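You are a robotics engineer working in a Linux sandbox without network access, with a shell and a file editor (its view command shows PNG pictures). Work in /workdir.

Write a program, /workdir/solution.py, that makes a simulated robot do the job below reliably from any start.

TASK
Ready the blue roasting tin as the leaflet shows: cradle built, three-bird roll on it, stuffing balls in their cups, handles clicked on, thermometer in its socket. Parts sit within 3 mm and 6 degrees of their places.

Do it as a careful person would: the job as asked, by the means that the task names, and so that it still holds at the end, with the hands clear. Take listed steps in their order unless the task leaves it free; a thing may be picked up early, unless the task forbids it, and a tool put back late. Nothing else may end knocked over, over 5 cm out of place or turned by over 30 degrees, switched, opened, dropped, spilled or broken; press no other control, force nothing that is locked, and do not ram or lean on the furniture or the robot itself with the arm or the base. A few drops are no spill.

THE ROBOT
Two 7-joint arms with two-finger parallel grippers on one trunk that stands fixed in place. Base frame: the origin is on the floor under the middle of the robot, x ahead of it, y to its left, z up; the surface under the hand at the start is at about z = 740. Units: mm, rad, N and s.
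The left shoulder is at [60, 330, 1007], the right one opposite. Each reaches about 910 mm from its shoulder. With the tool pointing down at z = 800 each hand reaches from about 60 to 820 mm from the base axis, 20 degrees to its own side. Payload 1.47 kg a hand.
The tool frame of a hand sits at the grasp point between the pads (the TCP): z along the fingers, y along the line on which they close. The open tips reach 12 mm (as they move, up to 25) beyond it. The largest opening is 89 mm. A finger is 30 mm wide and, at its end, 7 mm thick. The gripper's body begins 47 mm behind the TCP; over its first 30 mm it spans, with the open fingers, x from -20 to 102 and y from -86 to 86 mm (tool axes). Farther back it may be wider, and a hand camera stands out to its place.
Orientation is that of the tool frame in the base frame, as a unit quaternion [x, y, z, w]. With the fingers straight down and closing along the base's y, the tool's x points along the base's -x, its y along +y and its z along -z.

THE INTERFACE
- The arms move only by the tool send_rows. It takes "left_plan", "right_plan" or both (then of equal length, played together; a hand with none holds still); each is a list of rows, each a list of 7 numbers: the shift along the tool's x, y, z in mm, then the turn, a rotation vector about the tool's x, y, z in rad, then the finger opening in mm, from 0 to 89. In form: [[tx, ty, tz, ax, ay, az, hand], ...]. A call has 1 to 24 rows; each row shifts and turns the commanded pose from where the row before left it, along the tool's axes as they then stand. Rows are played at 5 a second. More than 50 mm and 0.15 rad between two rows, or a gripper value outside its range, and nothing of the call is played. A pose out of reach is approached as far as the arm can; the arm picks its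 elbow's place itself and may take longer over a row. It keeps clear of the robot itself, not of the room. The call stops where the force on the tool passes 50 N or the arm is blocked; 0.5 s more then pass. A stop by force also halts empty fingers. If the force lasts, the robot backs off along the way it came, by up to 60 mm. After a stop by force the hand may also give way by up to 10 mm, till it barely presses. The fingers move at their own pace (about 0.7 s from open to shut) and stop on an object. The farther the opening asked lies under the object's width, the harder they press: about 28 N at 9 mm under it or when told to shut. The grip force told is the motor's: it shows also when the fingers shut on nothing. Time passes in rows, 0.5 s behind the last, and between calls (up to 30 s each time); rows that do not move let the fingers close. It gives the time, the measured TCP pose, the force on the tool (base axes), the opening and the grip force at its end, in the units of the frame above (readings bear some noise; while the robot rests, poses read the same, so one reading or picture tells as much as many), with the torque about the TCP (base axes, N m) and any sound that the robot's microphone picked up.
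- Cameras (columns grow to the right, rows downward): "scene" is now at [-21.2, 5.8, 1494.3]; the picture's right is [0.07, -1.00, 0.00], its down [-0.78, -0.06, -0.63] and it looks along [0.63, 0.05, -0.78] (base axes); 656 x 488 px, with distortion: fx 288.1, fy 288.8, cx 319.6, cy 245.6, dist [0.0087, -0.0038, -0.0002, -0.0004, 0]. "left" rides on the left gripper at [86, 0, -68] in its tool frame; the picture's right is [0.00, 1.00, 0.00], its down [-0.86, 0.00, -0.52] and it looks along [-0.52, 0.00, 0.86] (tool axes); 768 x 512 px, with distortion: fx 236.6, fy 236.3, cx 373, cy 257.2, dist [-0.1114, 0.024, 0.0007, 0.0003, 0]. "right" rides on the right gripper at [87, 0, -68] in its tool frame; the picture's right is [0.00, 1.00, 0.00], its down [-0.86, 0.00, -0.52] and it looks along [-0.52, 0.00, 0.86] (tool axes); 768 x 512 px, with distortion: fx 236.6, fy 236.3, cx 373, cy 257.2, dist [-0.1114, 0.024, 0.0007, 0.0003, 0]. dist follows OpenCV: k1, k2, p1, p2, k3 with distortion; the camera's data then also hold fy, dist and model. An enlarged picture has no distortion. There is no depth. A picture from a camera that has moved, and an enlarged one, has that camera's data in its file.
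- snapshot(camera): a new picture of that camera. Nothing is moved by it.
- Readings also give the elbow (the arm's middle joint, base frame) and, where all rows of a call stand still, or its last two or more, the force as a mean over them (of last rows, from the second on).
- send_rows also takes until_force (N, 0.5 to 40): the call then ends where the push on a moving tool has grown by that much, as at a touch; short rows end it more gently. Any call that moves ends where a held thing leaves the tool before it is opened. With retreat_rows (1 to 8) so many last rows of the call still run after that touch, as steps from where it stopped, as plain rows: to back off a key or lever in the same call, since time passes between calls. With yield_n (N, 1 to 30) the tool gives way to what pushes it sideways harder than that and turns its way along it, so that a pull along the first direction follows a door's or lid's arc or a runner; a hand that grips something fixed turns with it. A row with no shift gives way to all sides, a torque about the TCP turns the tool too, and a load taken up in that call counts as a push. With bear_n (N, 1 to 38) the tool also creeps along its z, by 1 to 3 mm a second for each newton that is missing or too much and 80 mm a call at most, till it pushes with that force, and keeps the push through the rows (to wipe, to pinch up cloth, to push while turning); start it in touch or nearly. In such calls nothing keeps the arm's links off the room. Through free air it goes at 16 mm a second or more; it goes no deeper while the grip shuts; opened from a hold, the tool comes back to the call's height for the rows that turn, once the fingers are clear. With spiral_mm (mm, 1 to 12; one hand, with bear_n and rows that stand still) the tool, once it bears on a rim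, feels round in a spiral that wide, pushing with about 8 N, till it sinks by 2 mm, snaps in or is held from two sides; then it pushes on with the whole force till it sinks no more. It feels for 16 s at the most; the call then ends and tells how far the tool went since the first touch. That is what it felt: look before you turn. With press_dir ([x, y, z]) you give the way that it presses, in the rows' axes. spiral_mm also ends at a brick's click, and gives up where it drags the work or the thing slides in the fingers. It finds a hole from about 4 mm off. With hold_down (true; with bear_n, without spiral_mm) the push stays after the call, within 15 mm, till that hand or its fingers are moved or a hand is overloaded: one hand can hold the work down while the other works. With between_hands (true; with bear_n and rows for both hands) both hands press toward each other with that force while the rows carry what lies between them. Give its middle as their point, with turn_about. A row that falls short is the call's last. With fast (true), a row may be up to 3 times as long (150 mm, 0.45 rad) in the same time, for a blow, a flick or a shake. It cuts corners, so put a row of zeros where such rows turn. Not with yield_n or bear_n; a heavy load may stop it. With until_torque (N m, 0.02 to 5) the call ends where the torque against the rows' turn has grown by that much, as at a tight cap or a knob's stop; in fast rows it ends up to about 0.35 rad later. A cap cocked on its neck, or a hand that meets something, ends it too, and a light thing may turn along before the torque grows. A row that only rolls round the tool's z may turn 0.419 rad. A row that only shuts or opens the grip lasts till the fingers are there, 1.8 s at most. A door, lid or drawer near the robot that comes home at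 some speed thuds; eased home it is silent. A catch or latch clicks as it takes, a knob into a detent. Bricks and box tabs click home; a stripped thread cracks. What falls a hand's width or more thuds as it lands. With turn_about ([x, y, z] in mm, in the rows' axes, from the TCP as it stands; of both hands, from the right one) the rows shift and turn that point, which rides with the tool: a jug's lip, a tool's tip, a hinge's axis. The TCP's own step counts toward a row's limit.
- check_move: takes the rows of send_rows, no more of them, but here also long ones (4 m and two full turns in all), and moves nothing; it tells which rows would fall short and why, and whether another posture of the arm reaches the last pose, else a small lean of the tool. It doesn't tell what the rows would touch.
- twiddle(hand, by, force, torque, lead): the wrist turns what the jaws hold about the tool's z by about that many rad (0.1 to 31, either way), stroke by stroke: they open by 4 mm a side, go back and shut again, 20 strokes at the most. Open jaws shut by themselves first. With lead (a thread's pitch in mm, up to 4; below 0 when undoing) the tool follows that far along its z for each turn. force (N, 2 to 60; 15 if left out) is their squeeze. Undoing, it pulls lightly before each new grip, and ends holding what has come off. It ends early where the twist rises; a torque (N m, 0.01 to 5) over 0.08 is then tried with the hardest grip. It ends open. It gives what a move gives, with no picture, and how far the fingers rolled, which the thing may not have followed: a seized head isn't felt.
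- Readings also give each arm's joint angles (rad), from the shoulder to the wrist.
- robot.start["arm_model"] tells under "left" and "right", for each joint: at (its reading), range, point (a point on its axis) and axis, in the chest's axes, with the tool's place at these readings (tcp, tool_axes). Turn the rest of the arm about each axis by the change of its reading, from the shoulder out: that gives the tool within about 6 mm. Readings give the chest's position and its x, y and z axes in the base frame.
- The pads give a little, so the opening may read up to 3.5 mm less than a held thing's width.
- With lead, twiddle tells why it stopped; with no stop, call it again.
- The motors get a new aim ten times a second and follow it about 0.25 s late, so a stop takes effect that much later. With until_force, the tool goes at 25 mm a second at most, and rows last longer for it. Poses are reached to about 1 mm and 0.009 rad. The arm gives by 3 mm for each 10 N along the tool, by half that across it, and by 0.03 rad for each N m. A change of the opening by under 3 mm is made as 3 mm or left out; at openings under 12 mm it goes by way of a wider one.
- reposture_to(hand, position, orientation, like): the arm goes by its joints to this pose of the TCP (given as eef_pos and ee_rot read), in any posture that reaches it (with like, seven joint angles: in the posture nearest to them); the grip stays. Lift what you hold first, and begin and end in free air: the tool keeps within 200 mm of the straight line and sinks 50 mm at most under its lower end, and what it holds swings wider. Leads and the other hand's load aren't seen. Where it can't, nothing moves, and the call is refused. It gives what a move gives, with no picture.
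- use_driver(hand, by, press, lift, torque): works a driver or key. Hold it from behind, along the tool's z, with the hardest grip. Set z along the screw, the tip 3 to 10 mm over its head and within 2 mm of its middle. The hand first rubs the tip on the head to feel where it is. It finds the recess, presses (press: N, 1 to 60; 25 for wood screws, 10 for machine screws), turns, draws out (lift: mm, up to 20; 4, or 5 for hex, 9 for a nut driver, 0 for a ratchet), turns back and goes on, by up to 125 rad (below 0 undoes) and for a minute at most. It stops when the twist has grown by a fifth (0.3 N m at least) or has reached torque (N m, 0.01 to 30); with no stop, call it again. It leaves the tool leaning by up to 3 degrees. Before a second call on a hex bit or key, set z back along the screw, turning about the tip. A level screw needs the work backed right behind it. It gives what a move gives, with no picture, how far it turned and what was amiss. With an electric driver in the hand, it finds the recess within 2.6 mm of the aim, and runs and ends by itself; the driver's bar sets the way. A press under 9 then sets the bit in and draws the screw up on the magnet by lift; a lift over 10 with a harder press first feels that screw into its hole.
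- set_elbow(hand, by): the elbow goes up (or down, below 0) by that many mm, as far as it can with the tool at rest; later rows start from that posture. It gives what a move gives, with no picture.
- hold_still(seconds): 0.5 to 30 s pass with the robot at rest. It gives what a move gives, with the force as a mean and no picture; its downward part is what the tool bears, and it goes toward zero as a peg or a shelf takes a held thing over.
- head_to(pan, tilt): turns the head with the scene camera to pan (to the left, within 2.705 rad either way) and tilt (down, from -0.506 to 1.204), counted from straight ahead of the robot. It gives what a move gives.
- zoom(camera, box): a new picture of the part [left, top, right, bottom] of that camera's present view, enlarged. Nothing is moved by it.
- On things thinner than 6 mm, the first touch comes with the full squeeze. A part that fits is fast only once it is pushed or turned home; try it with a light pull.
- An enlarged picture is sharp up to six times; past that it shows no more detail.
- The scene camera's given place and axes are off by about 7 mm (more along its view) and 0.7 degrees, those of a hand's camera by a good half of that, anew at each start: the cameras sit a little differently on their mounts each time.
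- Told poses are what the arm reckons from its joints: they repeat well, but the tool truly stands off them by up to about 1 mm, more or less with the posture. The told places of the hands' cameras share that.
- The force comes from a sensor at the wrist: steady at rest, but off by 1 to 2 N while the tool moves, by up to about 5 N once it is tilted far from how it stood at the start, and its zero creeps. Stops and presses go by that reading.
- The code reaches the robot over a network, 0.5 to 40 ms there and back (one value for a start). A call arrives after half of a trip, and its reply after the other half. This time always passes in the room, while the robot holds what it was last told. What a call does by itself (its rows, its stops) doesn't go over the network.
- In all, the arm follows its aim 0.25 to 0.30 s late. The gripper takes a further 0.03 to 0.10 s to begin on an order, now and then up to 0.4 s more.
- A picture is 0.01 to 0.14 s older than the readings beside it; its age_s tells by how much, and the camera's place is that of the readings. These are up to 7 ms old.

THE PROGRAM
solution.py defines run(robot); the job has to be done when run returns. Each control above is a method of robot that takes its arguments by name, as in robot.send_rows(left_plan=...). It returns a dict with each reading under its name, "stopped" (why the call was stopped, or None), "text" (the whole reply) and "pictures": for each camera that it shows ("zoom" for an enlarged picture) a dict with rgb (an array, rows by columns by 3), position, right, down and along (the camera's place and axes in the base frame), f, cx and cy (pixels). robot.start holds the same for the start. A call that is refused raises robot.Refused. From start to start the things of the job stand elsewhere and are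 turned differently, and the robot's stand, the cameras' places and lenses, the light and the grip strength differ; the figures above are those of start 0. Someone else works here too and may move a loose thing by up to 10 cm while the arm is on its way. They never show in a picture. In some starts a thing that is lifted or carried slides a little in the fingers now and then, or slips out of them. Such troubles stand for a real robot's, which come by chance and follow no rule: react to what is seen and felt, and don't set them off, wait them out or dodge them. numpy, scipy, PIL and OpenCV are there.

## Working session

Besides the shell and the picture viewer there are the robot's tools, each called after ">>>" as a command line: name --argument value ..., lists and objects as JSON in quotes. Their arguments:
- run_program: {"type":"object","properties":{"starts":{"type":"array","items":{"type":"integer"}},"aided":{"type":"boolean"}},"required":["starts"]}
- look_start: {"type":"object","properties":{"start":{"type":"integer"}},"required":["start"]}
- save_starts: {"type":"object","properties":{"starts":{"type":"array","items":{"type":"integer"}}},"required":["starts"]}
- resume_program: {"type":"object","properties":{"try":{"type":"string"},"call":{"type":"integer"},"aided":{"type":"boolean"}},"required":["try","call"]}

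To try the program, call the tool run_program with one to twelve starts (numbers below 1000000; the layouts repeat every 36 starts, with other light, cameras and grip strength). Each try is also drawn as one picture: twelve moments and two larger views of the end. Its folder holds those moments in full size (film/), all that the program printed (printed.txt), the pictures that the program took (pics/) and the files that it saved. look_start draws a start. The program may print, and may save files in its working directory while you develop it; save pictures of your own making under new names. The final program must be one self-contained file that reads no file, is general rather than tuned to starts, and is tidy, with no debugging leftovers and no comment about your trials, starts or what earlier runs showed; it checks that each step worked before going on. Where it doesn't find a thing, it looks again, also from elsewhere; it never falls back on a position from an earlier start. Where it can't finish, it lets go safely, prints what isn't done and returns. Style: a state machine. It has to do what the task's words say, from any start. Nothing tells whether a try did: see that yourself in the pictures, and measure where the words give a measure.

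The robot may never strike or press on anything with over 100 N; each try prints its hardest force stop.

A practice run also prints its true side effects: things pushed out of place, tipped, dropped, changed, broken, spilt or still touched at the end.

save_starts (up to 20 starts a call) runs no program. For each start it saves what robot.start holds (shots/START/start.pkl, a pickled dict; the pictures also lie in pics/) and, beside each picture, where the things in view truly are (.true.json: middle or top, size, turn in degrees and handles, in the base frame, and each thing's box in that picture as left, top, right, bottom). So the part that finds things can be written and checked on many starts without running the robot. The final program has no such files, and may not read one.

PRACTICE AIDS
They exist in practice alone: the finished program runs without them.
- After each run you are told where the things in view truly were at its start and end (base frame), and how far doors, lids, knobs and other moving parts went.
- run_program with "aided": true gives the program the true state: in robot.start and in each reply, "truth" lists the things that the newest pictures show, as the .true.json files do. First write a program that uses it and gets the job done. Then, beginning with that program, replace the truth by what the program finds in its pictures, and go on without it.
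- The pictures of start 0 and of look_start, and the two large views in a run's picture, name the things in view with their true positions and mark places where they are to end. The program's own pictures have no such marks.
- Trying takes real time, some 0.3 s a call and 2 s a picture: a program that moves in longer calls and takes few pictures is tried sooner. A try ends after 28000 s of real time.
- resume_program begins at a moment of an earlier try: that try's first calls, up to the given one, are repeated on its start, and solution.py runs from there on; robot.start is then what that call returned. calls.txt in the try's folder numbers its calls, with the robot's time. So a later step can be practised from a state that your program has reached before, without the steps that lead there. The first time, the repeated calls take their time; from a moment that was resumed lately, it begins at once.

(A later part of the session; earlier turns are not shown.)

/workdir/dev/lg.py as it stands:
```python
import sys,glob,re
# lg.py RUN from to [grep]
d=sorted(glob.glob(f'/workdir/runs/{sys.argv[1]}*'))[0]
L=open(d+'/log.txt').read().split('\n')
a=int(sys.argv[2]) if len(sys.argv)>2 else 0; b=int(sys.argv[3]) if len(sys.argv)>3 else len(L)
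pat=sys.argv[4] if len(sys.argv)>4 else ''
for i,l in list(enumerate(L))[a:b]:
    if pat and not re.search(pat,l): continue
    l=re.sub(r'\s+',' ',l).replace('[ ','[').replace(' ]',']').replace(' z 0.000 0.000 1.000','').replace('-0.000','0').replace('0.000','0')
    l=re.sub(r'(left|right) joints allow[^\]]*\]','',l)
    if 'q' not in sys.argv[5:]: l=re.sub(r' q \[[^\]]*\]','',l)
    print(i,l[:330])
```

>>> run_program --starts '[0,1,2,4,6,7,8,9,10,11,12,13]'

```text
start 0: the program ran to its end; ended at 692 s after 438 calls; force stops 0; side effects: none; picture: runs/024_start0/film.png
truly, at the start (base frame, mm): blue roasting tin middle [665.0, 60.0, 758.0], turned -90.0 degrees; cradle frame middle [574.0, 318.0, 791.0], turned -95.0 degrees; cradle frame middle [570.0, 270.0, 791.0], turned -95.0 degrees; cradle rod middle [710.0, 375.0, 759.0], turned -95.0 degrees; cradle rod middle [742.0, 372.0, 759.0], turned -95.0 degrees; cradle rod middle [774.0, 370.0, 759.0], turned -95.0 degrees; cradle rod middle [805.0, 367.0, 759.0], turned -95.0 degrees; cradle rod middle [837.0, 365.0, 759.0], turned -95.0 degrees; three-bird roll middle [734.0, -254.0, 772.0], turned -90.0 degrees; stuffing ball middle [621.0, -170.0, 759.0], turned 67.0 degrees; stuffing ball middle [471.0, -71.0, 755.0], turned -67.0 degrees; stuffing ball middle [434.0, -275.0, 755.0], turned 153.0 degrees; stuffing ball middle [603.0, -287.0, 759.0], turned -13.0 degrees; stuffing ball middle [508.0, -317.0, 755.0], turned 102.0 degrees; stuffing ball middle [846.0, -225.0, 755.0], turned -126.0 degrees; stuffing ball middle [453.0, -191.0, 755.0], turned -87.0 degrees
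truly, at the end (base frame, mm): blue roasting tin middle [665.0, 60.0, 758.0], turned -90.0 degrees; cradle frame middle [666.0, 155.0, 787.0], turned -90.0 degrees; cradle frame middle [666.0, -34.0, 787.0], turned -90.0 degrees; cradle rod middle [688.0, 62.0, 780.0], turned 90.0 degrees; cradle rod middle [666.0, 60.0, 770.0], turned -90.0 degrees; cradle rod middle [644.0, 60.0, 780.0], turned -90.0 degrees; cradle rod middle [708.0, 62.0, 786.0], turned 90.0 degrees; cradle rod middle [623.0, 61.0, 786.0], turned -90.0 degrees; three-bird roll middle [666.0, 60.0, 803.0], turned -90.0 degrees; stuffing ball middle [496.0, -41.0, 755.0], turned 100.0 degrees; stuffing ball middle [752.0, 28.0, 759.0], turned 38.0 degrees; stuffing ball middle [434.0, -275.0, 755.0], turned 153.0 degrees; stuffing ball middle [603.0, -287.0, 759.0], turned -13.0 degrees; stuffing ball middle [508.0, -317.0, 755.0], turned 102.0 degrees; stuffing ball middle [846.0, -225.0, 755.0], turned -126.0 degrees; stuffing ball middle [453.0, -191.0, 755.0], turned -87.0 degrees
setback in CHECK the rod doesn't sit right
slid rod [ 0.9 -0.  -1.2 -0.  -0.9  0. ]
slid roll [-0.8  0.   0.5 -0.  -4.6  0. ]
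setback in CHECK the roll doesn't sit right
setback in SEAT the ball doesn't go down into its place
setback in SEAT the ball doesn't go down into its place
setback in SEAT the ball doesn't go down into its place
setback in SEAT the ball doesn't go down into its place
Stopped because the ball doesn't go down into its place. Not in place: 7 x ball, 2 x handle, 1 x thermometer

start 1: the program ran to its end; ended at 500 s after 324 calls; force stops 0; side effects: none; picture: runs/024_start1/film.png
truly, at the start (base frame, mm): blue roasting tin middle [434.0, 189.0, 758.0], turned -12.0 degrees; cradle frame middle [498.0, 417.0, 791.0], turned -82.0 degrees; cradle frame middle [504.0, 370.0, 791.0], turned -82.0 degrees; cradle rod middle [610.0, 471.0, 759.0], turned -96.0 degrees; cradle rod middle [642.0, 468.0, 759.0], turned -96.0 degrees; cradle rod middle [674.0, 465.0, 759.0], turned -96.0 degrees; cradle rod middle [706.0, 462.0, 759.0], turned -96.0 degrees; cradle rod middle [738.0, 459.0, 759.0], turned -96.0 degrees; three-bird roll middle [629.0, -140.0, 772.0], turned -90.0 degrees; stuffing ball middle [786.0, -183.0, 755.0], turned -148.0 degrees; stuffing ball middle [544.0, -127.0, 759.0], turned 73.0 degrees; stuffing ball middle [373.0, -216.0, 755.0], turned -140.0 degrees; stuffing ball middle [489.0, -175.0, 759.0], turned -142.0 degrees; stuffing ball middle [376.0, -47.0, 755.0], turned 86.0 degrees; stuffing ball middle [658.0, 39.0, 755.0], turned 41.0 degrees; stuffing ball middle [347.0, -139.0, 755.0], turned 57.0 degrees
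truly, at the end (base frame, mm): blue roasting tin middle [434.0, 189.0, 758.0], turned -12.0 degrees; cradle frame middle [341.0, 207.0, 787.0], turned 168.0 degrees; cradle frame middle [527.0, 169.0, 787.0], turned 168.0 degrees; cradle rod middle [434.0, 188.0, 770.0], turned 168.0 degrees; cradle rod middle [430.0, 168.0, 780.0], turned 169.0 degrees; cradle rod middle [439.0, 208.0, 780.0], turned 169.0 degrees; cradle rod middle [621.0, 318.0, 746.0], turned -180.0 degrees; cradle rod middle [426.0, 147.0, 786.0], turned 169.0 degrees; three-bird roll middle [629.0, -140.0, 772.0], turned -90.0 degrees; stuffing ball middle [786.0, -183.0, 755.0], turned -148.0 degrees; stuffing ball middle [544.0, -127.0, 759.0], turned 73.0 degrees; stuffing ball middle [373.0, -216.0, 755.0], turned -140.0 degrees; stuffing ball middle [489.0, -175.0, 759.0], turned -142.0 degrees; stuffing ball middle [376.0, -47.0, 755.0], turned 86.0 degrees; stuffing ball middle [658.0, 39.0, 755.0], turned 41.0 degrees; stuffing ball middle [347.0, -139.0, 755.0], turned 57.0 degrees
setback in SEAT the frame doesn't go down into its place
slid frame [-2.2 -0.1 16.4 -0.  -0.  -0. ]
setback in CARRY the arm was stopped on its way
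LOST rod [674. 464. 873.] 181
setback in LIFT the rod didn't come up
LOST rod [673. 465. 831.] 202
setback in LIFT the rod didn't come up
LOST rod [620. 320. 816.] 296
setback in CHOOSE no rod can be brought to its place
setback in CHOOSE no rod can be brought to its place
setback in CHOOSE no rod can be brought to its place
setback in CHOOSE no rod can be brought to its place
Stopped because no rod can be brought to its place. Not in place: 1 x rod, 1 x roll, 8 x ball, 2 x handle, 1 x thermometer

start 2: the program ran to its end; ended at 792 s after 550 calls; force stops 0; side effects: none; picture: runs/024_start2/film.png
truly, at the start (base frame, mm): blue roasting tin middle [565.0, 60.0, 758.0], turned -90.0 degrees; cradle frame middle [505.0, 301.0, 791.0], turned -86.0 degrees; cradle frame middle [509.0, 253.0, 791.0], turned -86.0 degrees; cradle rod middle [611.0, 355.0, 759.0], turned -85.0 degrees; cradle rod middle [643.0, 358.0, 759.0], turned -85.0 degrees; cradle rod middle [675.0, 361.0, 759.0], turned -85.0 degrees; cradle rod middle [707.0, 363.0, 759.0], turned -85.0 degrees; cradle rod middle [739.0, 366.0, 759.0], turned -85.0 degrees; three-bird roll middle [629.0, -240.0, 772.0], turned -90.0 degrees; stuffing ball middle [370.0, 68.0, 755.0], turned -7.0 degrees; stuffing ball middle [732.0, -185.0, 755.0], turned 10.0 degrees; stuffing ball middle [539.0, -215.0, 759.0], turned 94.0 degrees; stuffing ball middle [397.0, -317.0, 755.0], turned 36.0 degrees; stuffing ball middle [496.0, -306.0, 759.0], turned 38.0 degrees; stuffing ball middle [313.0, -100.0, 755.0], turned 112.0 degrees; stuffing ball middle [750.0, -302.0, 755.0], turned 52.0 degrees
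truly, at the end (base frame, mm): blue roasting tin middle [565.0, 60.0, 758.0], turned -90.0 degrees; cradle frame middle [566.0, 155.0, 787.0], turned -90.0 degrees; cradle frame middle [565.0, -35.0, 787.0], turned -90.0 degrees; cradle rod middle [566.0, 60.0, 770.0], turned -90.0 degrees; cradle rod middle [587.0, 61.0, 780.0], turned -90.0 degrees; cradle rod middle [543.0, 60.0, 780.0], turned -90.0 degrees; cradle rod middle [608.0, 61.0, 786.0], turned -90.0 degrees; cradle rod middle [524.0, 60.0, 786.0], turned -90.0 degrees; three-bird roll middle [565.0, 59.0, 803.0], turned -90.0 degrees; stuffing ball middle [650.0, 159.0, 759.0], turned 38.0 degrees; stuffing ball middle [652.0, 93.0, 759.0], turned -5.0 degrees; stuffing ball middle [650.0, 27.0, 759.0], turned 78.0 degrees; stuffing ball middle [480.0, 93.0, 759.0], turned 36.0 degrees; stuffing ball middle [479.0, -39.0, 759.0], turned 38.0 degrees; stuffing ball middle [480.0, 159.0, 759.0], turned 59.0 degrees; stuffing ball middle [651.0, -39.0, 759.0], turned 52.0 degrees
setback in CALIBRATE there is no clear way for the arm
slid rod [ 1.  -0.   0.7 -0.  -0.2 -0. ]
slid rod [-0.5  0.  -0.1  0.   1.6  0. ]
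slid roll [ 0.5 -0.   1.  -0.  -0.3  0. ]
setback in CHOOSE no handle can be brought to its place
setback in CHOOSE no handle can be brought to its place
setback in CHOOSE no handle can be brought to its place
setback in CHOOSE no handle can be brought to its place
setback in CHOOSE no handle can be brought to its place
Stopped because no handle can be brought to its place. Not in place: 1 x handle, 1 x thermometer

start 4: the program ran to its end; ended at 976 s after 599 calls; force stops 0; side effects: none; picture: runs/024_start4/film.png
truly, at the start (base frame, mm): blue roasting tin middle [565.0, 60.0, 758.0], turned -90.0 degrees; cradle frame middle [457.0, 315.0, 791.0], turned -81.0 degrees; cradle frame middle [465.0, 268.0, 791.0], turned -81.0 degrees; cradle rod middle [614.0, 342.0, 759.0], turned -91.0 degrees; cradle rod middle [646.0, 341.0, 759.0], turned -91.0 degrees; cradle rod middle [678.0, 340.0, 759.0], turned -91.0 degrees; cradle rod middle [710.0, 339.0, 759.0], turned -91.0 degrees; cradle rod middle [742.0, 339.0, 759.0], turned -91.0 degrees; three-bird roll middle [629.0, -240.0, 772.0], turned -90.0 degrees; stuffing ball middle [810.0, -200.0, 755.0], turned -102.0 degrees; stuffing ball middle [557.0, -267.0, 759.0], turned 166.0 degrees; stuffing ball middle [755.0, -225.0, 755.0], turned 174.0 degrees; stuffing ball middle [304.0, -179.0, 755.0], turned -61.0 degrees; stuffing ball middle [364.0, -35.0, 755.0], turned -128.0 degrees; stuffing ball middle [332.0, -279.0, 755.0], turned 176.0 degrees; stuffing ball middle [470.0, -338.0, 760.0], turned -66.0 degrees
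truly, at the end (base frame, mm): blue roasting tin middle [565.0, 60.0, 758.0], turned -90.0 degrees; cradle frame middle [565.0, -35.0, 787.0], turned -90.0 degrees; cradle frame middle [565.0, 155.0, 787.0], turned -90.0 degrees; cradle rod middle [565.0, 60.0, 770.0], turned 90.0 degrees; cradle rod middle [587.0, 60.0, 780.0], turned 90.0 degrees; cradle rod middle [543.0, 61.0, 780.0], turned 90.0 degrees; cradle rod middle [607.0, 61.0, 786.0], turned 90.0 degrees; cradle rod middle [523.0, 60.0, 786.0], turned 90.0 degrees; three-bird roll middle [565.0, 60.0, 803.0], turned -90.0 degrees; stuffing ball middle [478.0, 159.0, 759.0], turned -117.0 degrees; stuffing ball middle [650.0, 26.0, 759.0], turned 166.0 degrees; stuffing ball middle [650.0, 93.0, 759.0], turned 158.0 degrees; stuffing ball middle [478.0, 28.0, 759.0], turned -91.0 degrees; stuffing ball middle [650.0, -40.0, 759.0], turned -174.0 degrees; stuffing ball middle [479.0, 93.0, 759.0], turned -95.0 degrees; stuffing ball middle [480.0, -39.0, 759.0], turned 24.0 degrees
slid handle [-1.5  0.   4.4  0.  -1.3  0. ]

start 6: the program ran to its end; ended at 1045 s after 653 calls; force stops 0; side effects: none; picture: runs/024_start6/film.png
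truly, at the start (base frame, mm): blue roasting tin middle [615.0, 110.0, 758.0], turned -90.0 degrees; cradle frame middle [497.0, 357.0, 791.0], turned -82.0 degrees; cradle frame middle [504.0, 310.0, 791.0], turned -82.0 degrees; cradle rod middle [663.0, 384.0, 759.0], turned -88.0 degrees; cradle rod middle [695.0, 386.0, 759.0], turned -88.0 degrees; cradle rod middle [727.0, 387.0, 759.0], turned -88.0 degrees; cradle rod middle [759.0, 388.0, 759.0], turned -88.0 degrees; cradle rod middle [791.0, 389.0, 759.0], turned -88.0 degrees; three-bird roll middle [701.0, -186.0, 772.0], turned -91.0 degrees; stuffing ball middle [459.0, -102.0, 755.0], turned 10.0 degrees; stuffing ball middle [772.0, -244.0, 756.0], turned 75.0 degrees; stuffing ball middle [544.0, -91.0, 759.0], turned 67.0 degrees; stuffing ball middle [800.0, -157.0, 755.0], turned -90.0 degrees; stuffing ball middle [793.0, -78.0, 755.0], turned 178.0 degrees; stuffing ball middle [372.0, -107.0, 755.0], turned -138.0 degrees; stuffing ball middle [585.0, -176.0, 759.0], turned 28.0 degrees
truly, at the end (base frame, mm): blue roasting tin middle [615.0, 110.0, 758.0], turned -90.0 degrees; cradle frame middle [616.0, 15.0, 787.0], turned -90.0 degrees; cradle frame middle [615.0, 205.0, 787.0], turned -90.0 degrees; cradle rod middle [616.0, 112.0, 770.0], turned 90.0 degrees; cradle rod middle [638.0, 111.0, 780.0], turned 90.0 degrees; cradle rod middle [594.0, 111.0, 780.0], turned 90.0 degrees; cradle rod middle [657.0, 112.0, 786.0], turned 90.0 degrees; cradle rod middle [575.0, 110.0, 786.0], turned 90.0 degrees; three-bird roll middle [616.0, 110.0, 803.0], turned -90.0 degrees; stuffing ball middle [702.0, 78.0, 759.0], turned 55.0 degrees; stuffing ball middle [529.0, 141.0, 759.0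], turned 0.0 degrees; stuffing ball middle [531.0, 11.0, 759.0], turned 111.0 degrees; stuffing ball middle [529.0, 75.0, 759.0], turned -107.0 degrees; stuffing ball middle [530.0, 209.0, 759.0], turned 145.0 degrees; stuffing ball middle [701.0, 143.0, 759.0], turned -76.0 degrees; stuffing ball middle [702.0, 9.0, 759.0], turned 21.0 degrees
slid rod [ 1.6  0.  -1.2 -0.  -0.8 -0. ]
slid rod [ 1.1 -0.  -1.2 -0.  -0.2  0. ]
slid rod [ 1.6 -0.  -0.5 -0.  -0.6  0. ]
setback in LIFT the rod didn't come up
LOST rod [758. 389. 831.] 193
slid rod [ 1.3 -0.  -1.5 -0.  -0.6  0. ]
slid rod [-0.7  0.   0.6 -0.  -1.1  0. ]
setback in CHECK the ball doesn't sit right
setback in CARRY the arm was stopped on its way
LOST handle [468. 172. 840.] 529
slid handle [-1.4 -0.   2.2 -0.   2.   0. ]
setback in SEAT the handle doesn't go down into its place
slid handle [-1.9 -0.   3.1  0.   2.6  0. ]
setback in SEAT the handle doesn't click on
slid handle [ -1.9   0.  -20.    0.    3.9   0. ]
setback in CARRY there is nowhere to put the handle
Stopped because there is nowhere to put the handle. Not in place: 2 x handle, 1 x thermometer

start 7: the program ran to its end; ended at 998 s after 656 calls; force stops 0; side effects: roast ball5 is still touched; picture: runs/024_start7/film.png
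truly, at the start (base frame, mm): blue roasting tin middle [546.0, 175.0, 758.0], turned -2.0 degrees; cradle frame middle [548.0, 472.0, 791.0], turned -91.0 degrees; cradle frame middle [547.0, 424.0, 791.0], turned -91.0 degrees; cradle rod middle [655.0, 512.0, 759.0], turned -90.0 degrees; cradle rod middle [687.0, 512.0, 759.0], turned -90.0 degrees; cradle rod middle [719.0, 512.0, 759.0], turned -90.0 degrees; cradle rod middle [751.0, 512.0, 759.0], turned -90.0 degrees; cradle rod middle [783.0, 512.0, 759.0], turned -90.0 degrees; three-bird roll middle [679.0, -90.0, 772.0], turned -90.0 degrees; stuffing ball middle [776.0, 34.0, 755.0], turned -5.0 degrees; stuffing ball middle [594.0, -65.0, 759.0], turned 101.0 degrees; stuffing ball middle [384.0, -97.0, 755.0], turned -47.0 degrees; stuffing ball middle [345.0, -158.0, 755.0], turned -84.0 degrees; stuffing ball middle [787.0, -64.0, 755.0], turned -175.0 degrees; stuffing ball middle [825.0, -150.0, 755.0], turned -67.0 degrees; stuffing ball middle [437.0, -36.0, 755.0], turned -128.0 degrees
truly, at the end (base frame, mm): blue roasting tin middle [546.0, 175.0, 758.0], turned -2.0 degrees; cradle frame middle [451.0, 177.0, 787.0], turned 179.0 degrees; cradle frame middle [641.0, 173.0, 787.0], turned 178.0 degrees; cradle rod middle [545.0, 176.0, 770.0], turned 179.0 degrees; cradle rod middle [546.0, 153.0, 780.0], turned 179.0 degrees; cradle rod middle [546.0, 197.0, 780.0], turned 179.0 degrees; cradle rod middle [545.0, 134.0, 786.0], turned 179.0 degrees; cradle rod middle [544.0, 218.0, 786.0], turned 179.0 degrees; three-bird roll middle [548.0, 175.0, 803.0], turned -1.0 degrees; stuffing ball middle [514.0, 262.0, 759.0], turned -82.0 degrees; stuffing ball middle [644.0, 88.0,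 759.0], turned 41.0 degrees; stuffing ball middle [580.0, 262.0, 759.0], turned 102.0 degrees; stuffing ball middle [512.0, 89.0, 759.0], turned -116.0 degrees; stuffing ball middle [447.0, 91.0, 759.0], turned -101.0 degrees; stuffing ball middle [259.0, -450.0, 1147.0], turned 0.0 degrees; stuffing ball middle [646.0, 259.0, 759.0], turned -173.0 degrees
slid rod [ 1.8 -0.   1.4 -0.  -1.1  0. ]
setback in CHECK the rod doesn't sit right
slid rod [ 1.2 -0.   1.3 -0.  -0.2 -0. ]
setback in CHECK the rod doesn't sit right
setback in CHECK the rod doesn't sit right
slid roll [ 0.3  0.   0.9 -0.  -1.4  0. ]
slid roll [-0.6  0.   1.8 -0.  -2.   0. ]
setback in CARRY the ball has slipped out of the fingers
LOST ball [445. 263. 831.] 528
setback in SEARCH no ball is in sight
setback in SEARCH no ball is in sight
setback in SEARCH no ball is in sight
setback in SEARCH no ball is in sight
Stopped because no ball is in sight. Not in place: 1 x ball, 2 x handle, 1 x thermometer

start 8: the program ran to its end; ended at 931 s after 607 calls; force stops 0; side effects: none; picture: runs/024_start8/film.png
truly, at the start (base frame, mm): blue roasting tin middle [615.0, 60.0, 758.0], turned -90.0 degrees; cradle frame middle [530.0, 301.0, 791.0], turned -86.0 degrees; cradle frame middle [534.0, 253.0, 791.0], turned -86.0 degrees; cradle rod middle [646.0, 387.0, 759.0], turned -79.0 degrees; cradle rod middle [678.0, 393.0, 759.0], turned -79.0 degrees; cradle rod middle [709.0, 399.0, 759.0], turned -79.0 degrees; cradle rod middle [741.0, 405.0, 759.0], turned -79.0 degrees; cradle rod middle [772.0, 411.0, 759.0], turned -79.0 degrees; three-bird roll middle [679.0, -240.0, 772.0], turned -90.0 degrees; stuffing ball middle [472.0, -202.0, 755.0], turned 134.0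 degrees; stuffing ball middle [819.0, -177.0, 755.0], turned -91.0 degrees; stuffing ball middle [605.0, -318.0, 759.0], turned -26.0 degrees; stuffing ball middle [785.0, -127.0, 755.0], turned -171.0 degrees; stuffing ball middle [472.0, -142.0, 755.0], turned 50.0 degrees; stuffing ball middle [610.0, -184.0, 759.0], turned 138.0 degrees; stuffing ball middle [359.0, -144.0, 755.0], turned 31.0 degrees
truly, at the end (base frame, mm): blue roasting tin middle [615.0, 60.0, 758.0], turned -90.0 degrees; cradle frame middle [614.0, -35.0, 787.0], turned -90.0 degrees; cradle frame middle [614.0, 155.0, 787.0], turned -90.0 degrees; cradle rod middle [656.0, 62.0, 786.0], turned -90.0 degrees; cradle rod middle [592.0, 61.0, 780.0], turned -90.0 degrees; cradle rod middle [636.0, 60.0, 780.0], turned -90.0 degrees; cradle rod middle [614.0, 62.0, 770.0], turned -90.0 degrees; cradle rod middle [573.0, 62.0, 786.0], turned -90.0 degrees; three-bird roll middle [614.0, 59.0, 803.0], turned -90.0 degrees; stuffing ball middle [700.0, 93.0, 759.0], turned 150.0 degrees; stuffing ball middle [528.0, 160.0, 759.0], turned -107.0 degrees; stuffing ball middle [529.0, 28.0, 759.0], turned -26.0 degrees; stuffing ball middle [529.0, 95.0, 759.0], turned 136.0 degrees; stuffing ball middle [701.0, -38.0, 759.0], turned 26.0 degrees; stuffing ball middle [701.0, 28.0, 759.0], turned 123.0 degrees; stuffing ball middle [700.0, 160.0, 759.0], turned 91.0 degrees
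slid rod [ 0.5  0.  -0.2 -0.   1.7  0. ]
slid rod [ 0.8 -0.   1.9  0.  -1.9 -0. ]
slid rod [ 0.7 -0.   0.7 -0.   1.6  0. ]
slid rod [ 0.6 -0.   1.5  0.  -1.4 -0. ]
setback in LIFT the handle didn't come up
LOST handle [525. 400. 798.] 502

start 9: the program ran to its end; ended at 268 s after 149 calls; force stops 0; side effects: none; picture: runs/024_start9/film.png
truly, at the start (base frame, mm): blue roasting tin middle [488.0, 60.0, 758.0], turned 99.0 degrees; cradle frame middle [545.0, 309.0, 791.0], turned -90.0 degrees; cradle frame middle [545.0, 261.0, 791.0], turned -90.0 degrees; cradle rod middle [659.0, 340.0, 759.0], turned -94.0 degrees; cradle rod middle [691.0, 338.0, 759.0], turned -94.0 degrees; cradle rod middle [723.0, 335.0, 759.0], turned -94.0 degrees; cradle rod middle [755.0, 333.0, 759.0], turned -94.0 degrees; cradle rod middle [787.0, 331.0, 759.0], turned -94.0 degrees; three-bird roll middle [679.0, -240.0, 772.0], turned -90.0 degrees; stuffing ball middle [723.0, 30.0, 755.0], turned -119.0 degrees; stuffing ball middle [661.0, 34.0, 755.0], turned 154.0 degrees; stuffing ball middle [379.0, -206.0, 755.0], turned 24.0 degrees; stuffing ball middle [774.0, -290.0, 755.0], turned 18.0 degrees; stuffing ball middle [559.0, -275.0, 759.0], turned 9.0 degrees; stuffing ball middle [720.0, -86.0, 755.0], turned 5.0 degrees; stuffing ball middle [666.0, 110.0, 755.0], turned -24.0 degrees
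truly, at the end (base frame, mm): blue roasting tin middle [488.0, 60.0, 758.0], turned 99.0 degrees; cradle frame middle [521.0, 13.0, 750.0], turned 12.0 degrees; cradle frame middle [359.0, 240.0, 783.0], turned -90.0 degrees; cradle rod middle [659.0, 340.0, 759.0], turned -94.0 degrees; cradle rod middle [691.0, 338.0, 759.0], turned -94.0 degrees; cradle rod middle [723.0, 335.0, 759.0], turned -94.0 degrees; cradle rod middle [755.0, 333.0, 759.0], turned -94.0 degrees; cradle rod middle [787.0, 331.0, 759.0], turned -94.0 degrees; three-bird roll middle [679.0, -240.0, 772.0], turned -90.0 degrees; stuffing ball middle [723.0, 30.0, 755.0], turned -119.0 degrees; stuffing ball middle [661.0, 34.0, 755.0], turned 154.0 degrees; stuffing ball middle [379.0, -206.0, 755.0], turned 24.0 degrees; stuffing ball middle [774.0, -290.0, 755.0], turned 18.0 degrees; stuffing ball middle [559.0, -275.0, 759.0], turned 9.0 degrees; stuffing ball middle [720.0, -86.0, 755.0], turned 5.0 degrees; stuffing ball middle [666.0, 110.0, 755.0], turned -24.0 degrees
setback in CARRY the arm was stopped on its way
LOST frame [507. -14. 900.] 50
setback in SEAT the frame doesn't go down into its place
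setback in SEAT the frame doesn't go down into its place
setback in SEAT the frame doesn't go down into its place
setback in SEAT the frame doesn't go down into its place
Stopped because the frame doesn't go down into its place. Not in place: 2 x frame, 5 x rod, 1 x roll, 8 x ball, 2 x handle, 1 x thermometer

start 10: the program ran to its end; ended at 1188 s after 788 calls; force stops 0; side effects: none; picture: runs/024_start10/film.png
truly, at the start (base frame, mm): blue roasting tin middle [522.0, 85.0, 758.0], turned -169.0 degrees; cradle frame middle [432.0, 334.0, 791.0], turned -74.0 degrees; cradle frame middle [445.0, 288.0, 791.0], turned -74.0 degrees; cradle rod middle [610.0, 412.0, 759.0], turned -96.0 degrees; cradle rod middle [642.0, 409.0, 759.0], turned -96.0 degrees; cradle rod middle [674.0, 406.0, 759.0], turned -96.0 degrees; cradle rod middle [705.0, 403.0, 759.0], turned -96.0 degrees; cradle rod middle [737.0, 399.0, 759.0], turned -96.0 degrees; three-bird roll middle [629.0, -190.0, 772.0], turned -90.0 degrees; stuffing ball middle [717.0, -99.0, 755.0], turned -134.0 degrees; stuffing ball middle [410.0, -96.0, 755.0], turned -72.0 degrees; stuffing ball middle [361.0, -186.0, 755.0], turned 60.0 degrees; stuffing ball middle [366.0, -275.0, 755.0], turned -18.0 degrees; stuffing ball middle [549.0, -142.0, 759.0], turned 121.0 degrees; stuffing ball middle [718.0, -187.0, 755.0], turned 77.0 degrees; stuffing ball middle [815.0, -113.0, 755.0], turned -34.0 degrees
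truly, at the end (base frame, mm): blue roasting tin middle [522.0, 85.0, 758.0], turned -169.0 degrees; cradle frame middle [429.0, 67.0, 787.0], turned -169.0 degrees; cradle frame middle [616.0, 103.0, 787.0], turned -169.0 degrees; cradle rod middle [523.0, 85.0, 770.0], turned -169.0 degrees; cradle rod middle [527.0, 64.0, 780.0], turned -169.0 degrees; cradle rod middle [519.0, 107.0, 780.0], turned -169.0 degrees; cradle rod middle [531.0, 44.0, 786.0], turned -169.0 degrees; cradle rod middle [514.0, 126.0, 786.0], turned -169.0 degrees; three-bird roll middle [522.0, 85.0, 803.0], turned -169.0 degrees; stuffing ball middle [440.0, -18.0, 759.0], turned -35.0 degrees; stuffing ball middle [603.0, 188.0, 759.0], turned -107.0 degrees; stuffing ball middle [538.0, 176.0, 759.0], turned 130.0 degrees; stuffing ball middle [475.0, 164.0, 759.0], turned 66.0 degrees; stuffing ball middle [569.0, 8.0, 759.0], turned -152.0 degrees; stuffing ball middle [505.0, -5.0, 759.0], turned 178.0 degrees; stuffing ball middle [409.0, 150.0, 759.0], turned 140.0 degrees
slid rod [ 0.8 -0.   0.8 -0.  -1.5  0. ]
setback in CHECK the roll doesn't sit right
slid roll [-1.2  0.  -0.4 -0.  -3.8 -0. ]
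setback in CHECK the roll doesn't sit right
slid roll [ 0.2 -0.   1.7 -0.  -0.2 -0. ]

start 11: the program ran to its end; ended at 115 s after 78 calls; force stops 0; side effects: none; picture: runs/024_start11/film.png
truly, at the start (base frame, mm): blue roasting tin middle [665.0, 110.0, 758.0], turned -90.0 degrees; cradle frame middle [606.0, 398.0, 791.0], turned -87.0 degrees; cradle frame middle [608.0, 350.0, 791.0], turned -87.0 degrees; cradle rod middle [709.0, 444.0, 759.0], turned -92.0 degrees; cradle rod middle [741.0, 443.0, 759.0], turned -92.0 degrees; cradle rod middle [773.0, 442.0, 759.0], turned -92.0 degrees; cradle rod middle [804.0, 441.0, 759.0], turned -92.0 degrees; cradle rod middle [836.0, 440.0, 759.0], turned -92.0 degrees; three-bird roll middle [729.0, -190.0, 772.0], turned -90.0 degrees; stuffing ball middle [444.0, 15.0, 755.0], turned -133.0 degrees; stuffing ball middle [440.0, -148.0, 755.0], turned -20.0 degrees; stuffing ball middle [507.0, -55.0, 755.0], turned 67.0 degrees; stuffing ball middle [479.0, 145.0, 755.0], turned -175.0 degrees; stuffing ball middle [646.0, -176.0, 759.0], turned -104.0 degrees; stuffing ball middle [849.0, -121.0, 755.0], turned -17.0 degrees; stuffing ball middle [835.0, -223.0, 755.0], turned -166.0 degrees
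truly, at the end (base frame, mm): blue roasting tin middle [665.0, 110.0, 758.0], turned -90.0 degrees; cradle frame middle [606.0, 398.0, 791.0], turned -87.0 degrees; cradle frame middle [608.0, 350.0, 791.0], turned -87.0 degrees; cradle rod middle [709.0, 444.0, 759.0], turned -92.0 degrees; cradle rod middle [741.0, 443.0, 759.0], turned -92.0 degrees; cradle rod middle [773.0, 442.0, 759.0], turned -92.0 degrees; cradle rod middle [804.0, 441.0, 759.0], turned -92.0 degrees; cradle rod middle [836.0, 440.0, 759.0], turned -92.0 degrees; three-bird roll middle [729.0, -190.0, 772.0], turned -90.0 degrees; stuffing ball middle [444.0, 15.0, 755.0], turned -133.0 degrees; stuffing ball middle [440.0, -148.0, 755.0], turned -20.0 degrees; stuffing ball middle [507.0, -55.0, 755.0], turned 67.0 degrees; stuffing ball middle [479.0, 145.0, 755.0], turned -175.0 degrees; stuffing ball middle [646.0, -176.0, 759.0], turned -104.0 degrees; stuffing ball middle [849.0, -121.0, 755.0], turned -17.0 degrees; stuffing ball middle [835.0, -223.0, 755.0], turned -166.0 degrees
setback in CALIBRATE the tin isn't where it was
setback in CALIBRATE the tin isn't where it was
setback in CALIBRATE the tin isn't where it was
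setback in CALIBRATE the tin isn't where it was
setback in CALIBRATE the tin isn't where it was
Stopped because the tin isn't where it was. Not in place: 2 x frame, 5 x rod, 1 x roll, 8 x ball, 2 x handle, 1 x thermometer

start 12: the program ran to its end; ended at 815 s after 541 calls; force stops 0; side effects: none; picture: runs/024_start12/film.png
truly, at the start (base frame, mm): blue roasting tin middle [565.0, 60.0, 758.0], turned -90.0 degrees; cradle frame middle [499.0, 305.0, 791.0], turned -76.0 degrees; cradle frame middle [510.0, 259.0, 791.0], turned -76.0 degrees; cradle rod middle [608.0, 389.0, 759.0], turned -98.0 degrees; cradle rod middle [640.0, 385.0, 759.0], turned -98.0 degrees; cradle rod middle [672.0, 380.0, 759.0], turned -98.0 degrees; cradle rod middle [703.0, 376.0, 759.0], turned -98.0 degrees; cradle rod middle [735.0, 371.0, 759.0], turned -98.0 degrees; three-bird roll middle [629.0, -240.0, 772.0], turned -90.0 degrees; stuffing ball middle [736.0, -144.0, 755.0], turned 82.0 degrees; stuffing ball middle [732.0, -214.0, 755.0], turned 58.0 degrees; stuffing ball middle [482.0, -314.0, 759.0], turned 108.0 degrees; stuffing ball middle [338.0, -50.0, 755.0], turned 91.0 degrees; stuffing ball middle [380.0, -370.0, 755.0], turned 115.0 degrees; stuffing ball middle [343.0, -142.0, 755.0], turned 49.0 degrees; stuffing ball middle [470.0, -219.0, 760.0], turned -32.0 degrees
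truly, at the end (base frame, mm): blue roasting tin middle [565.0, 60.0, 758.0], turned -90.0 degrees; cradle frame middle [566.0, 155.0, 787.0], turned -90.0 degrees; cradle frame middle [564.0, -35.0, 787.0], turned -90.0 degrees; cradle rod middle [523.0, 63.0, 786.0], turned 89.0 degrees; cradle rod middle [607.0, 63.0, 786.0], turned 89.0 degrees; cradle rod middle [543.0, 63.0, 780.0], turned 90.0 degrees; cradle rod middle [566.0, 62.0, 770.0], turned 89.0 degrees; cradle rod middle [587.0, 61.0, 780.0], turned 90.0 degrees; three-bird roll middle [565.0, 61.0, 803.0], turned -90.0 degrees; stuffing ball middle [649.0, 91.0, 759.0], turned 98.0 degrees; stuffing ball middle [651.0, 25.0, 759.0], turned 41.0 degrees; stuffing ball middle [651.0, -39.0, 759.0], turned 108.0 degrees; stuffing ball middle [651.0, 159.0, 759.0], turned 158.0 degrees; stuffing ball middle [480.0, 93.0, 759.0], turned 130.0 degrees; stuffing ball middle [478.0, 28.0, 759.0], turned 108.0 degrees; stuffing ball middle [479.0, 157.0, 759.0], turned -32.0 degrees
setback in CHOOSE no handle can be brought to its place
setback in CHOOSE no handle can be brought to its place
setback in CHOOSE no handle can be brought to its place
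setback in CHOOSE no handle can be brought to its place
setback in CHOOSE no handle can be brought to its place
Stopped because no handle can be brought to its place. Not in place: 1 x handle, 1 x thermometer

start 13: the program ran to its end; ended at 931 s after 613 calls; force stops 0; side effects: none; picture: runs/024_start13/film.png
truly, at the start (base frame, mm): blue roasting tin middle [565.0, 60.0, 758.0], turned -90.0 degrees; cradle frame middle [458.0, 300.0, 791.0], turned -83.0 degrees; cradle frame middle [463.0, 253.0, 791.0], turned -83.0 degrees; cradle rod middle [616.0, 357.0, 759.0], turned -86.0 degrees; cradle rod middle [648.0, 360.0, 759.0], turned -86.0 degrees; cradle rod middle [680.0, 362.0, 759.0], turned -86.0 degrees; cradle rod middle [712.0, 365.0, 759.0], turned -86.0 degrees; cradle rod middle [744.0, 367.0, 759.0], turned -86.0 degrees; three-bird roll middle [629.0, -240.0, 772.0], turned -90.0 degrees; stuffing ball middle [337.0, 23.0, 755.0], turned -23.0 degrees; stuffing ball middle [331.0, -167.0, 755.0], turned -143.0 degrees; stuffing ball middle [764.0, -179.0, 755.0], turned -116.0 degrees; stuffing ball middle [321.0, -324.0, 755.0], turned -126.0 degrees; stuffing ball middle [513.0, -319.0, 759.0], turned -97.0 degrees; stuffing ball middle [405.0, -7.0, 755.0], turned 62.0 degrees; stuffing ball middle [719.0, -269.0, 755.0], turned -25.0 degrees
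truly, at the end (base frame, mm): blue roasting tin middle [565.0, 60.0, 758.0], turned -90.0 degrees; cradle frame middle [566.0, -35.0, 787.0], turned -90.0 degrees; cradle frame middle [565.0, 155.0, 787.0], turned -90.0 degrees; cradle rod middle [566.0, 61.0, 770.0], turned -90.0 degrees; cradle rod middle [524.0, 60.0, 786.0], turned -90.0 degrees; cradle rod middle [587.0, 60.0, 780.0], turned -90.0 degrees; cradle rod middle [544.0, 60.0, 780.0], turned -90.0 degrees; cradle rod middle [608.0, 61.0, 786.0], turned -89.0 degrees; three-bird roll middle [565.0, 61.0, 803.0], turned -90.0 degrees; stuffing ball middle [481.0, 26.0, 759.0], turned 23.0 degrees; stuffing ball middle [481.0, -40.0, 759.0], turned -172.0 degrees; stuffing ball middle [649.0, 94.0, 759.0], turned -131.0 degrees; stuffing ball middle [479.0, 157.0, 759.0], turned 166.0 degrees; stuffing ball middle [651.0, -38.0, 759.0], turned -104.0 degrees; stuffing ball middle [650.0, 160.0, 759.0], turned 108.0 degrees; stuffing ball middle [651.0, 27.0, 759.0], turned -25.0 degrees
slid rod [-0.3  0.  -0.1  0.   1.3  0. ]
slid roll [ 1.2 -0.   0.6 -0.  -1.9  0. ]
```

```bash
cd /workdir; grep -n "left the tool" runs/024*/log.txt | sed 's/q \[[^]]*\]//; s/  */ /g' | cut -c1-520; python3 dev/lg.py 024_start1 90 215 '^move|==|SETBACK|SLID|slid|in hand|seat h|tipped|entered|fit frame' | cut -c1-200
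```

```text
runs/024_start0/log.txt:1229: r t 685.0 [500.9 -43.5 776.5] e [ 1.61 0.9 -0.96 -0.08 0.45 0.09] F [ 0.4 -1. 2.8] M [0.13 0.14 0.03] gap 28.8 2.5 stopped in row 10 (right hand): the held thing left the tool; the commanded pose is now the measured one 
runs/024_start1/log.txt:526: l t 305.4 [673.8 464.5 872.9] e [ 184.19 -289.45 2.54 0.37 0.26 -94.67] F [-0.1 0.2 0.1] M [-0.03 0.01 -0.01] gap 0.0 20.9 stopped in row 5 (left hand): the held thing left the tool; the commanded pose is now the measured one 
runs/024_start1/log.txt:589: l t 334.1 [673. 464.7 830.8] e [ 0.05 -0.19 0.19 0.08 -0.16 -0.04] F [-0.1 0.3 0.4] M [-0.05 0. -0.01] gap 0.0 20.8 stopped in row 6 (left hand): the held thing left the tool; the commanded pose is now the measured one 
runs/024_start1/log.txt:868: l t 471.2 [620. 319.9 816.4] e [-0.76 -0.66 0.15 -0.12 -0.07 0. ] F [ 0. 0.5 -0.1] M [-0.08 0.03 -0.01] gap 0.0 21.5 stopped in row 6 (left hand): the held thing left the tool; the commanded pose is now the measured one 
runs/024_start6/log.txt:555: l t 331.9 [758. 389.1 831. ] e [ 0.04 -0.23 -0.52 0.21 0.24 -0.02] F [0.5 0. 0.3] M [0. 0.08 0. ] gap 0.0 22.9 stopped in row 6 (left hand): the held thing left the tool; the commanded pose is now the measured one 
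runs/024_start6/log.txt:1485: l t 879.6 [468.1 171.7 840.5] e [-111.82 -8.23 -18.2 0.07 -0.03 -0. ] F [1.7 0.7 0.2] M [-0.1 0.24 0. ] gap 8.4 0.1 stopped in row 4 (left hand): the held thing left the tool; the commanded pose is now the measured one 
runs/024_start8/log.txt:1387: l t 785.4 [524.8 400.2 798. ] e [-1.19 8.92 26.47 -0.21 -0.1 -0.23] F [ 0. 0. -0.3] M [ 0.08 -0.01 0.01] gap 8.1 0.0 stopped in row 3 (left hand): the held thing left the tool; the commanded pose is now the measured one 
runs/024_start9/log.txt:131: l t 102.5 [507.4 -14.3 899.8] e [ 5.63 -18.46 -61.89 0.13 -0.01 0.51] F [-0.1 0.3 0.6] M [-0.04 -0.03 0. ] gap 0.0 19.7 stopped in row 18 (left hand): the held thing left the tool; the commanded pose is now the measured one heard: thud
93 == CHOOSE
95 move left frame (501.8 371.5 791.7 yaw 8.1 z 0 0 -1.000) -> (526.4 171.2 787.7 yaw -101.0 z 0 0 -1.000) True
96 == AIM
104  fit frame (504.3 368.7 748.3 yaw 97.5 z -0.001 -0.003 1.000) moved [-3.1 -2.09 0.32 -0.06 -0.18 -0.56] proof 0.61
105 == GRASP
109  fit frame (504.1 369.0 748.3 yaw 97.5 z -0.001 -0.003 1.000) moved [0.27 0.21 0. 0. 0. -0.06] proof 0.62
116  fit frame (505.9 367.9 749.6 yaw -82.5 z 0.002 -0.007 1.000) moved [-1.06 1.85 1.41 -0.26 0.39 0.22] proof 0.67
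117  in hand [2.11 -0.77 -1.11 0.39 -0.09 -0.22]
118 == LIFT
122  fit frame (504.4 367.7 801.7 yaw -82.5 z 0.035 -0.002 0.999) moved [-0. -1.24 2.76 -1.9 0. -0.] proof 0.64
123  in hand [2.33 -0.75 -3.85 0.39 -1.99 -0.23]
124  fit frame (504.3 367.7 802.4 yaw -82.5 z 0.043 -0.001 0.999) moved [-0. -1.39 3.44 -2.38 0. -0.] proof 0.63
125  in hand [2.54 -0.74 -4.52 0.38 -2.47 -0.23]
126  slid? [0.6 0.64 0.63]
127 == CARRY
134  fit frame (526.3 168.2 796.7 yaw 168.9 z -0.014 -0.030 0.999) moved [-0. -1.55 1.75 -1.53 0. -0.] proof 0.61
135  in hand [1.73 -0.75 -2.85 0.39 -1.62 -0.22]
136  fit frame (526.3 168.2 797.1 yaw 168.9 z -0.014 -0.034 0.999) moved [-0. -1.62 2.18 -1.76 0. -0.] proof 0.61
137  in hand [1.84 -0.75 -3.27 0.39 -1.85 -0.23]
138  slid? [0.58 0.61 0.61]
139 == SEAT
145 entered at (0.0, 0.0)
150 tipped in [0.3 1.47 -0.] 13.62
153 seat height 8.82 error [0.39 0.33]
154 SETBACK the frame doesn't go down into its place
155 == RECOVER
159 == SURVEY
189 == CARRY
197  fit frame (526.6 168.4 793.2 yaw 168.5 z -0.008 -0.009 1.000) moved [0. -1.65 -2.3 -0.37 -0. 0.] proof 0.59
198  in hand [0.74 -0.78 1.18 0.39 -0.46 -0.22]
199  fit frame (526.8 168.9 779.1 yaw 168.5 z -0.007 -0.002 1.000) moved [0. -2.19 -16.39 -0. 0. -0.] proof 0.72
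200  in hand [-0.1 -0.87 15.27 0.39 -0.09 -0.22]
201  slid? [0.53 0.59 0.72]
202 SLID [-2.21 -0.1 16.38 -0. -0. -0.]
203 == CARRY
210  fit frame (525.9 166.8 795.7 yaw 168.5 z -0.007 -0.002 1.000) moved [-0. 0. 0.01 0.01 0. -0.] proof 0.77
211  in hand [-0.1 -0.87 15.26 0.39 -0.09 -0.22]
212  fit frame (525.9 166.8 795.7 yaw 168.5 z -0.007 -0.002 1.000) moved [-0. 0. 0.01 0.01 0. 0.] proof 0.77
213  in hand [-0.11 -0.87 15.26 0.39 -0.09 -0.22]
214  slid? [0.77 0.77 0.77]
```

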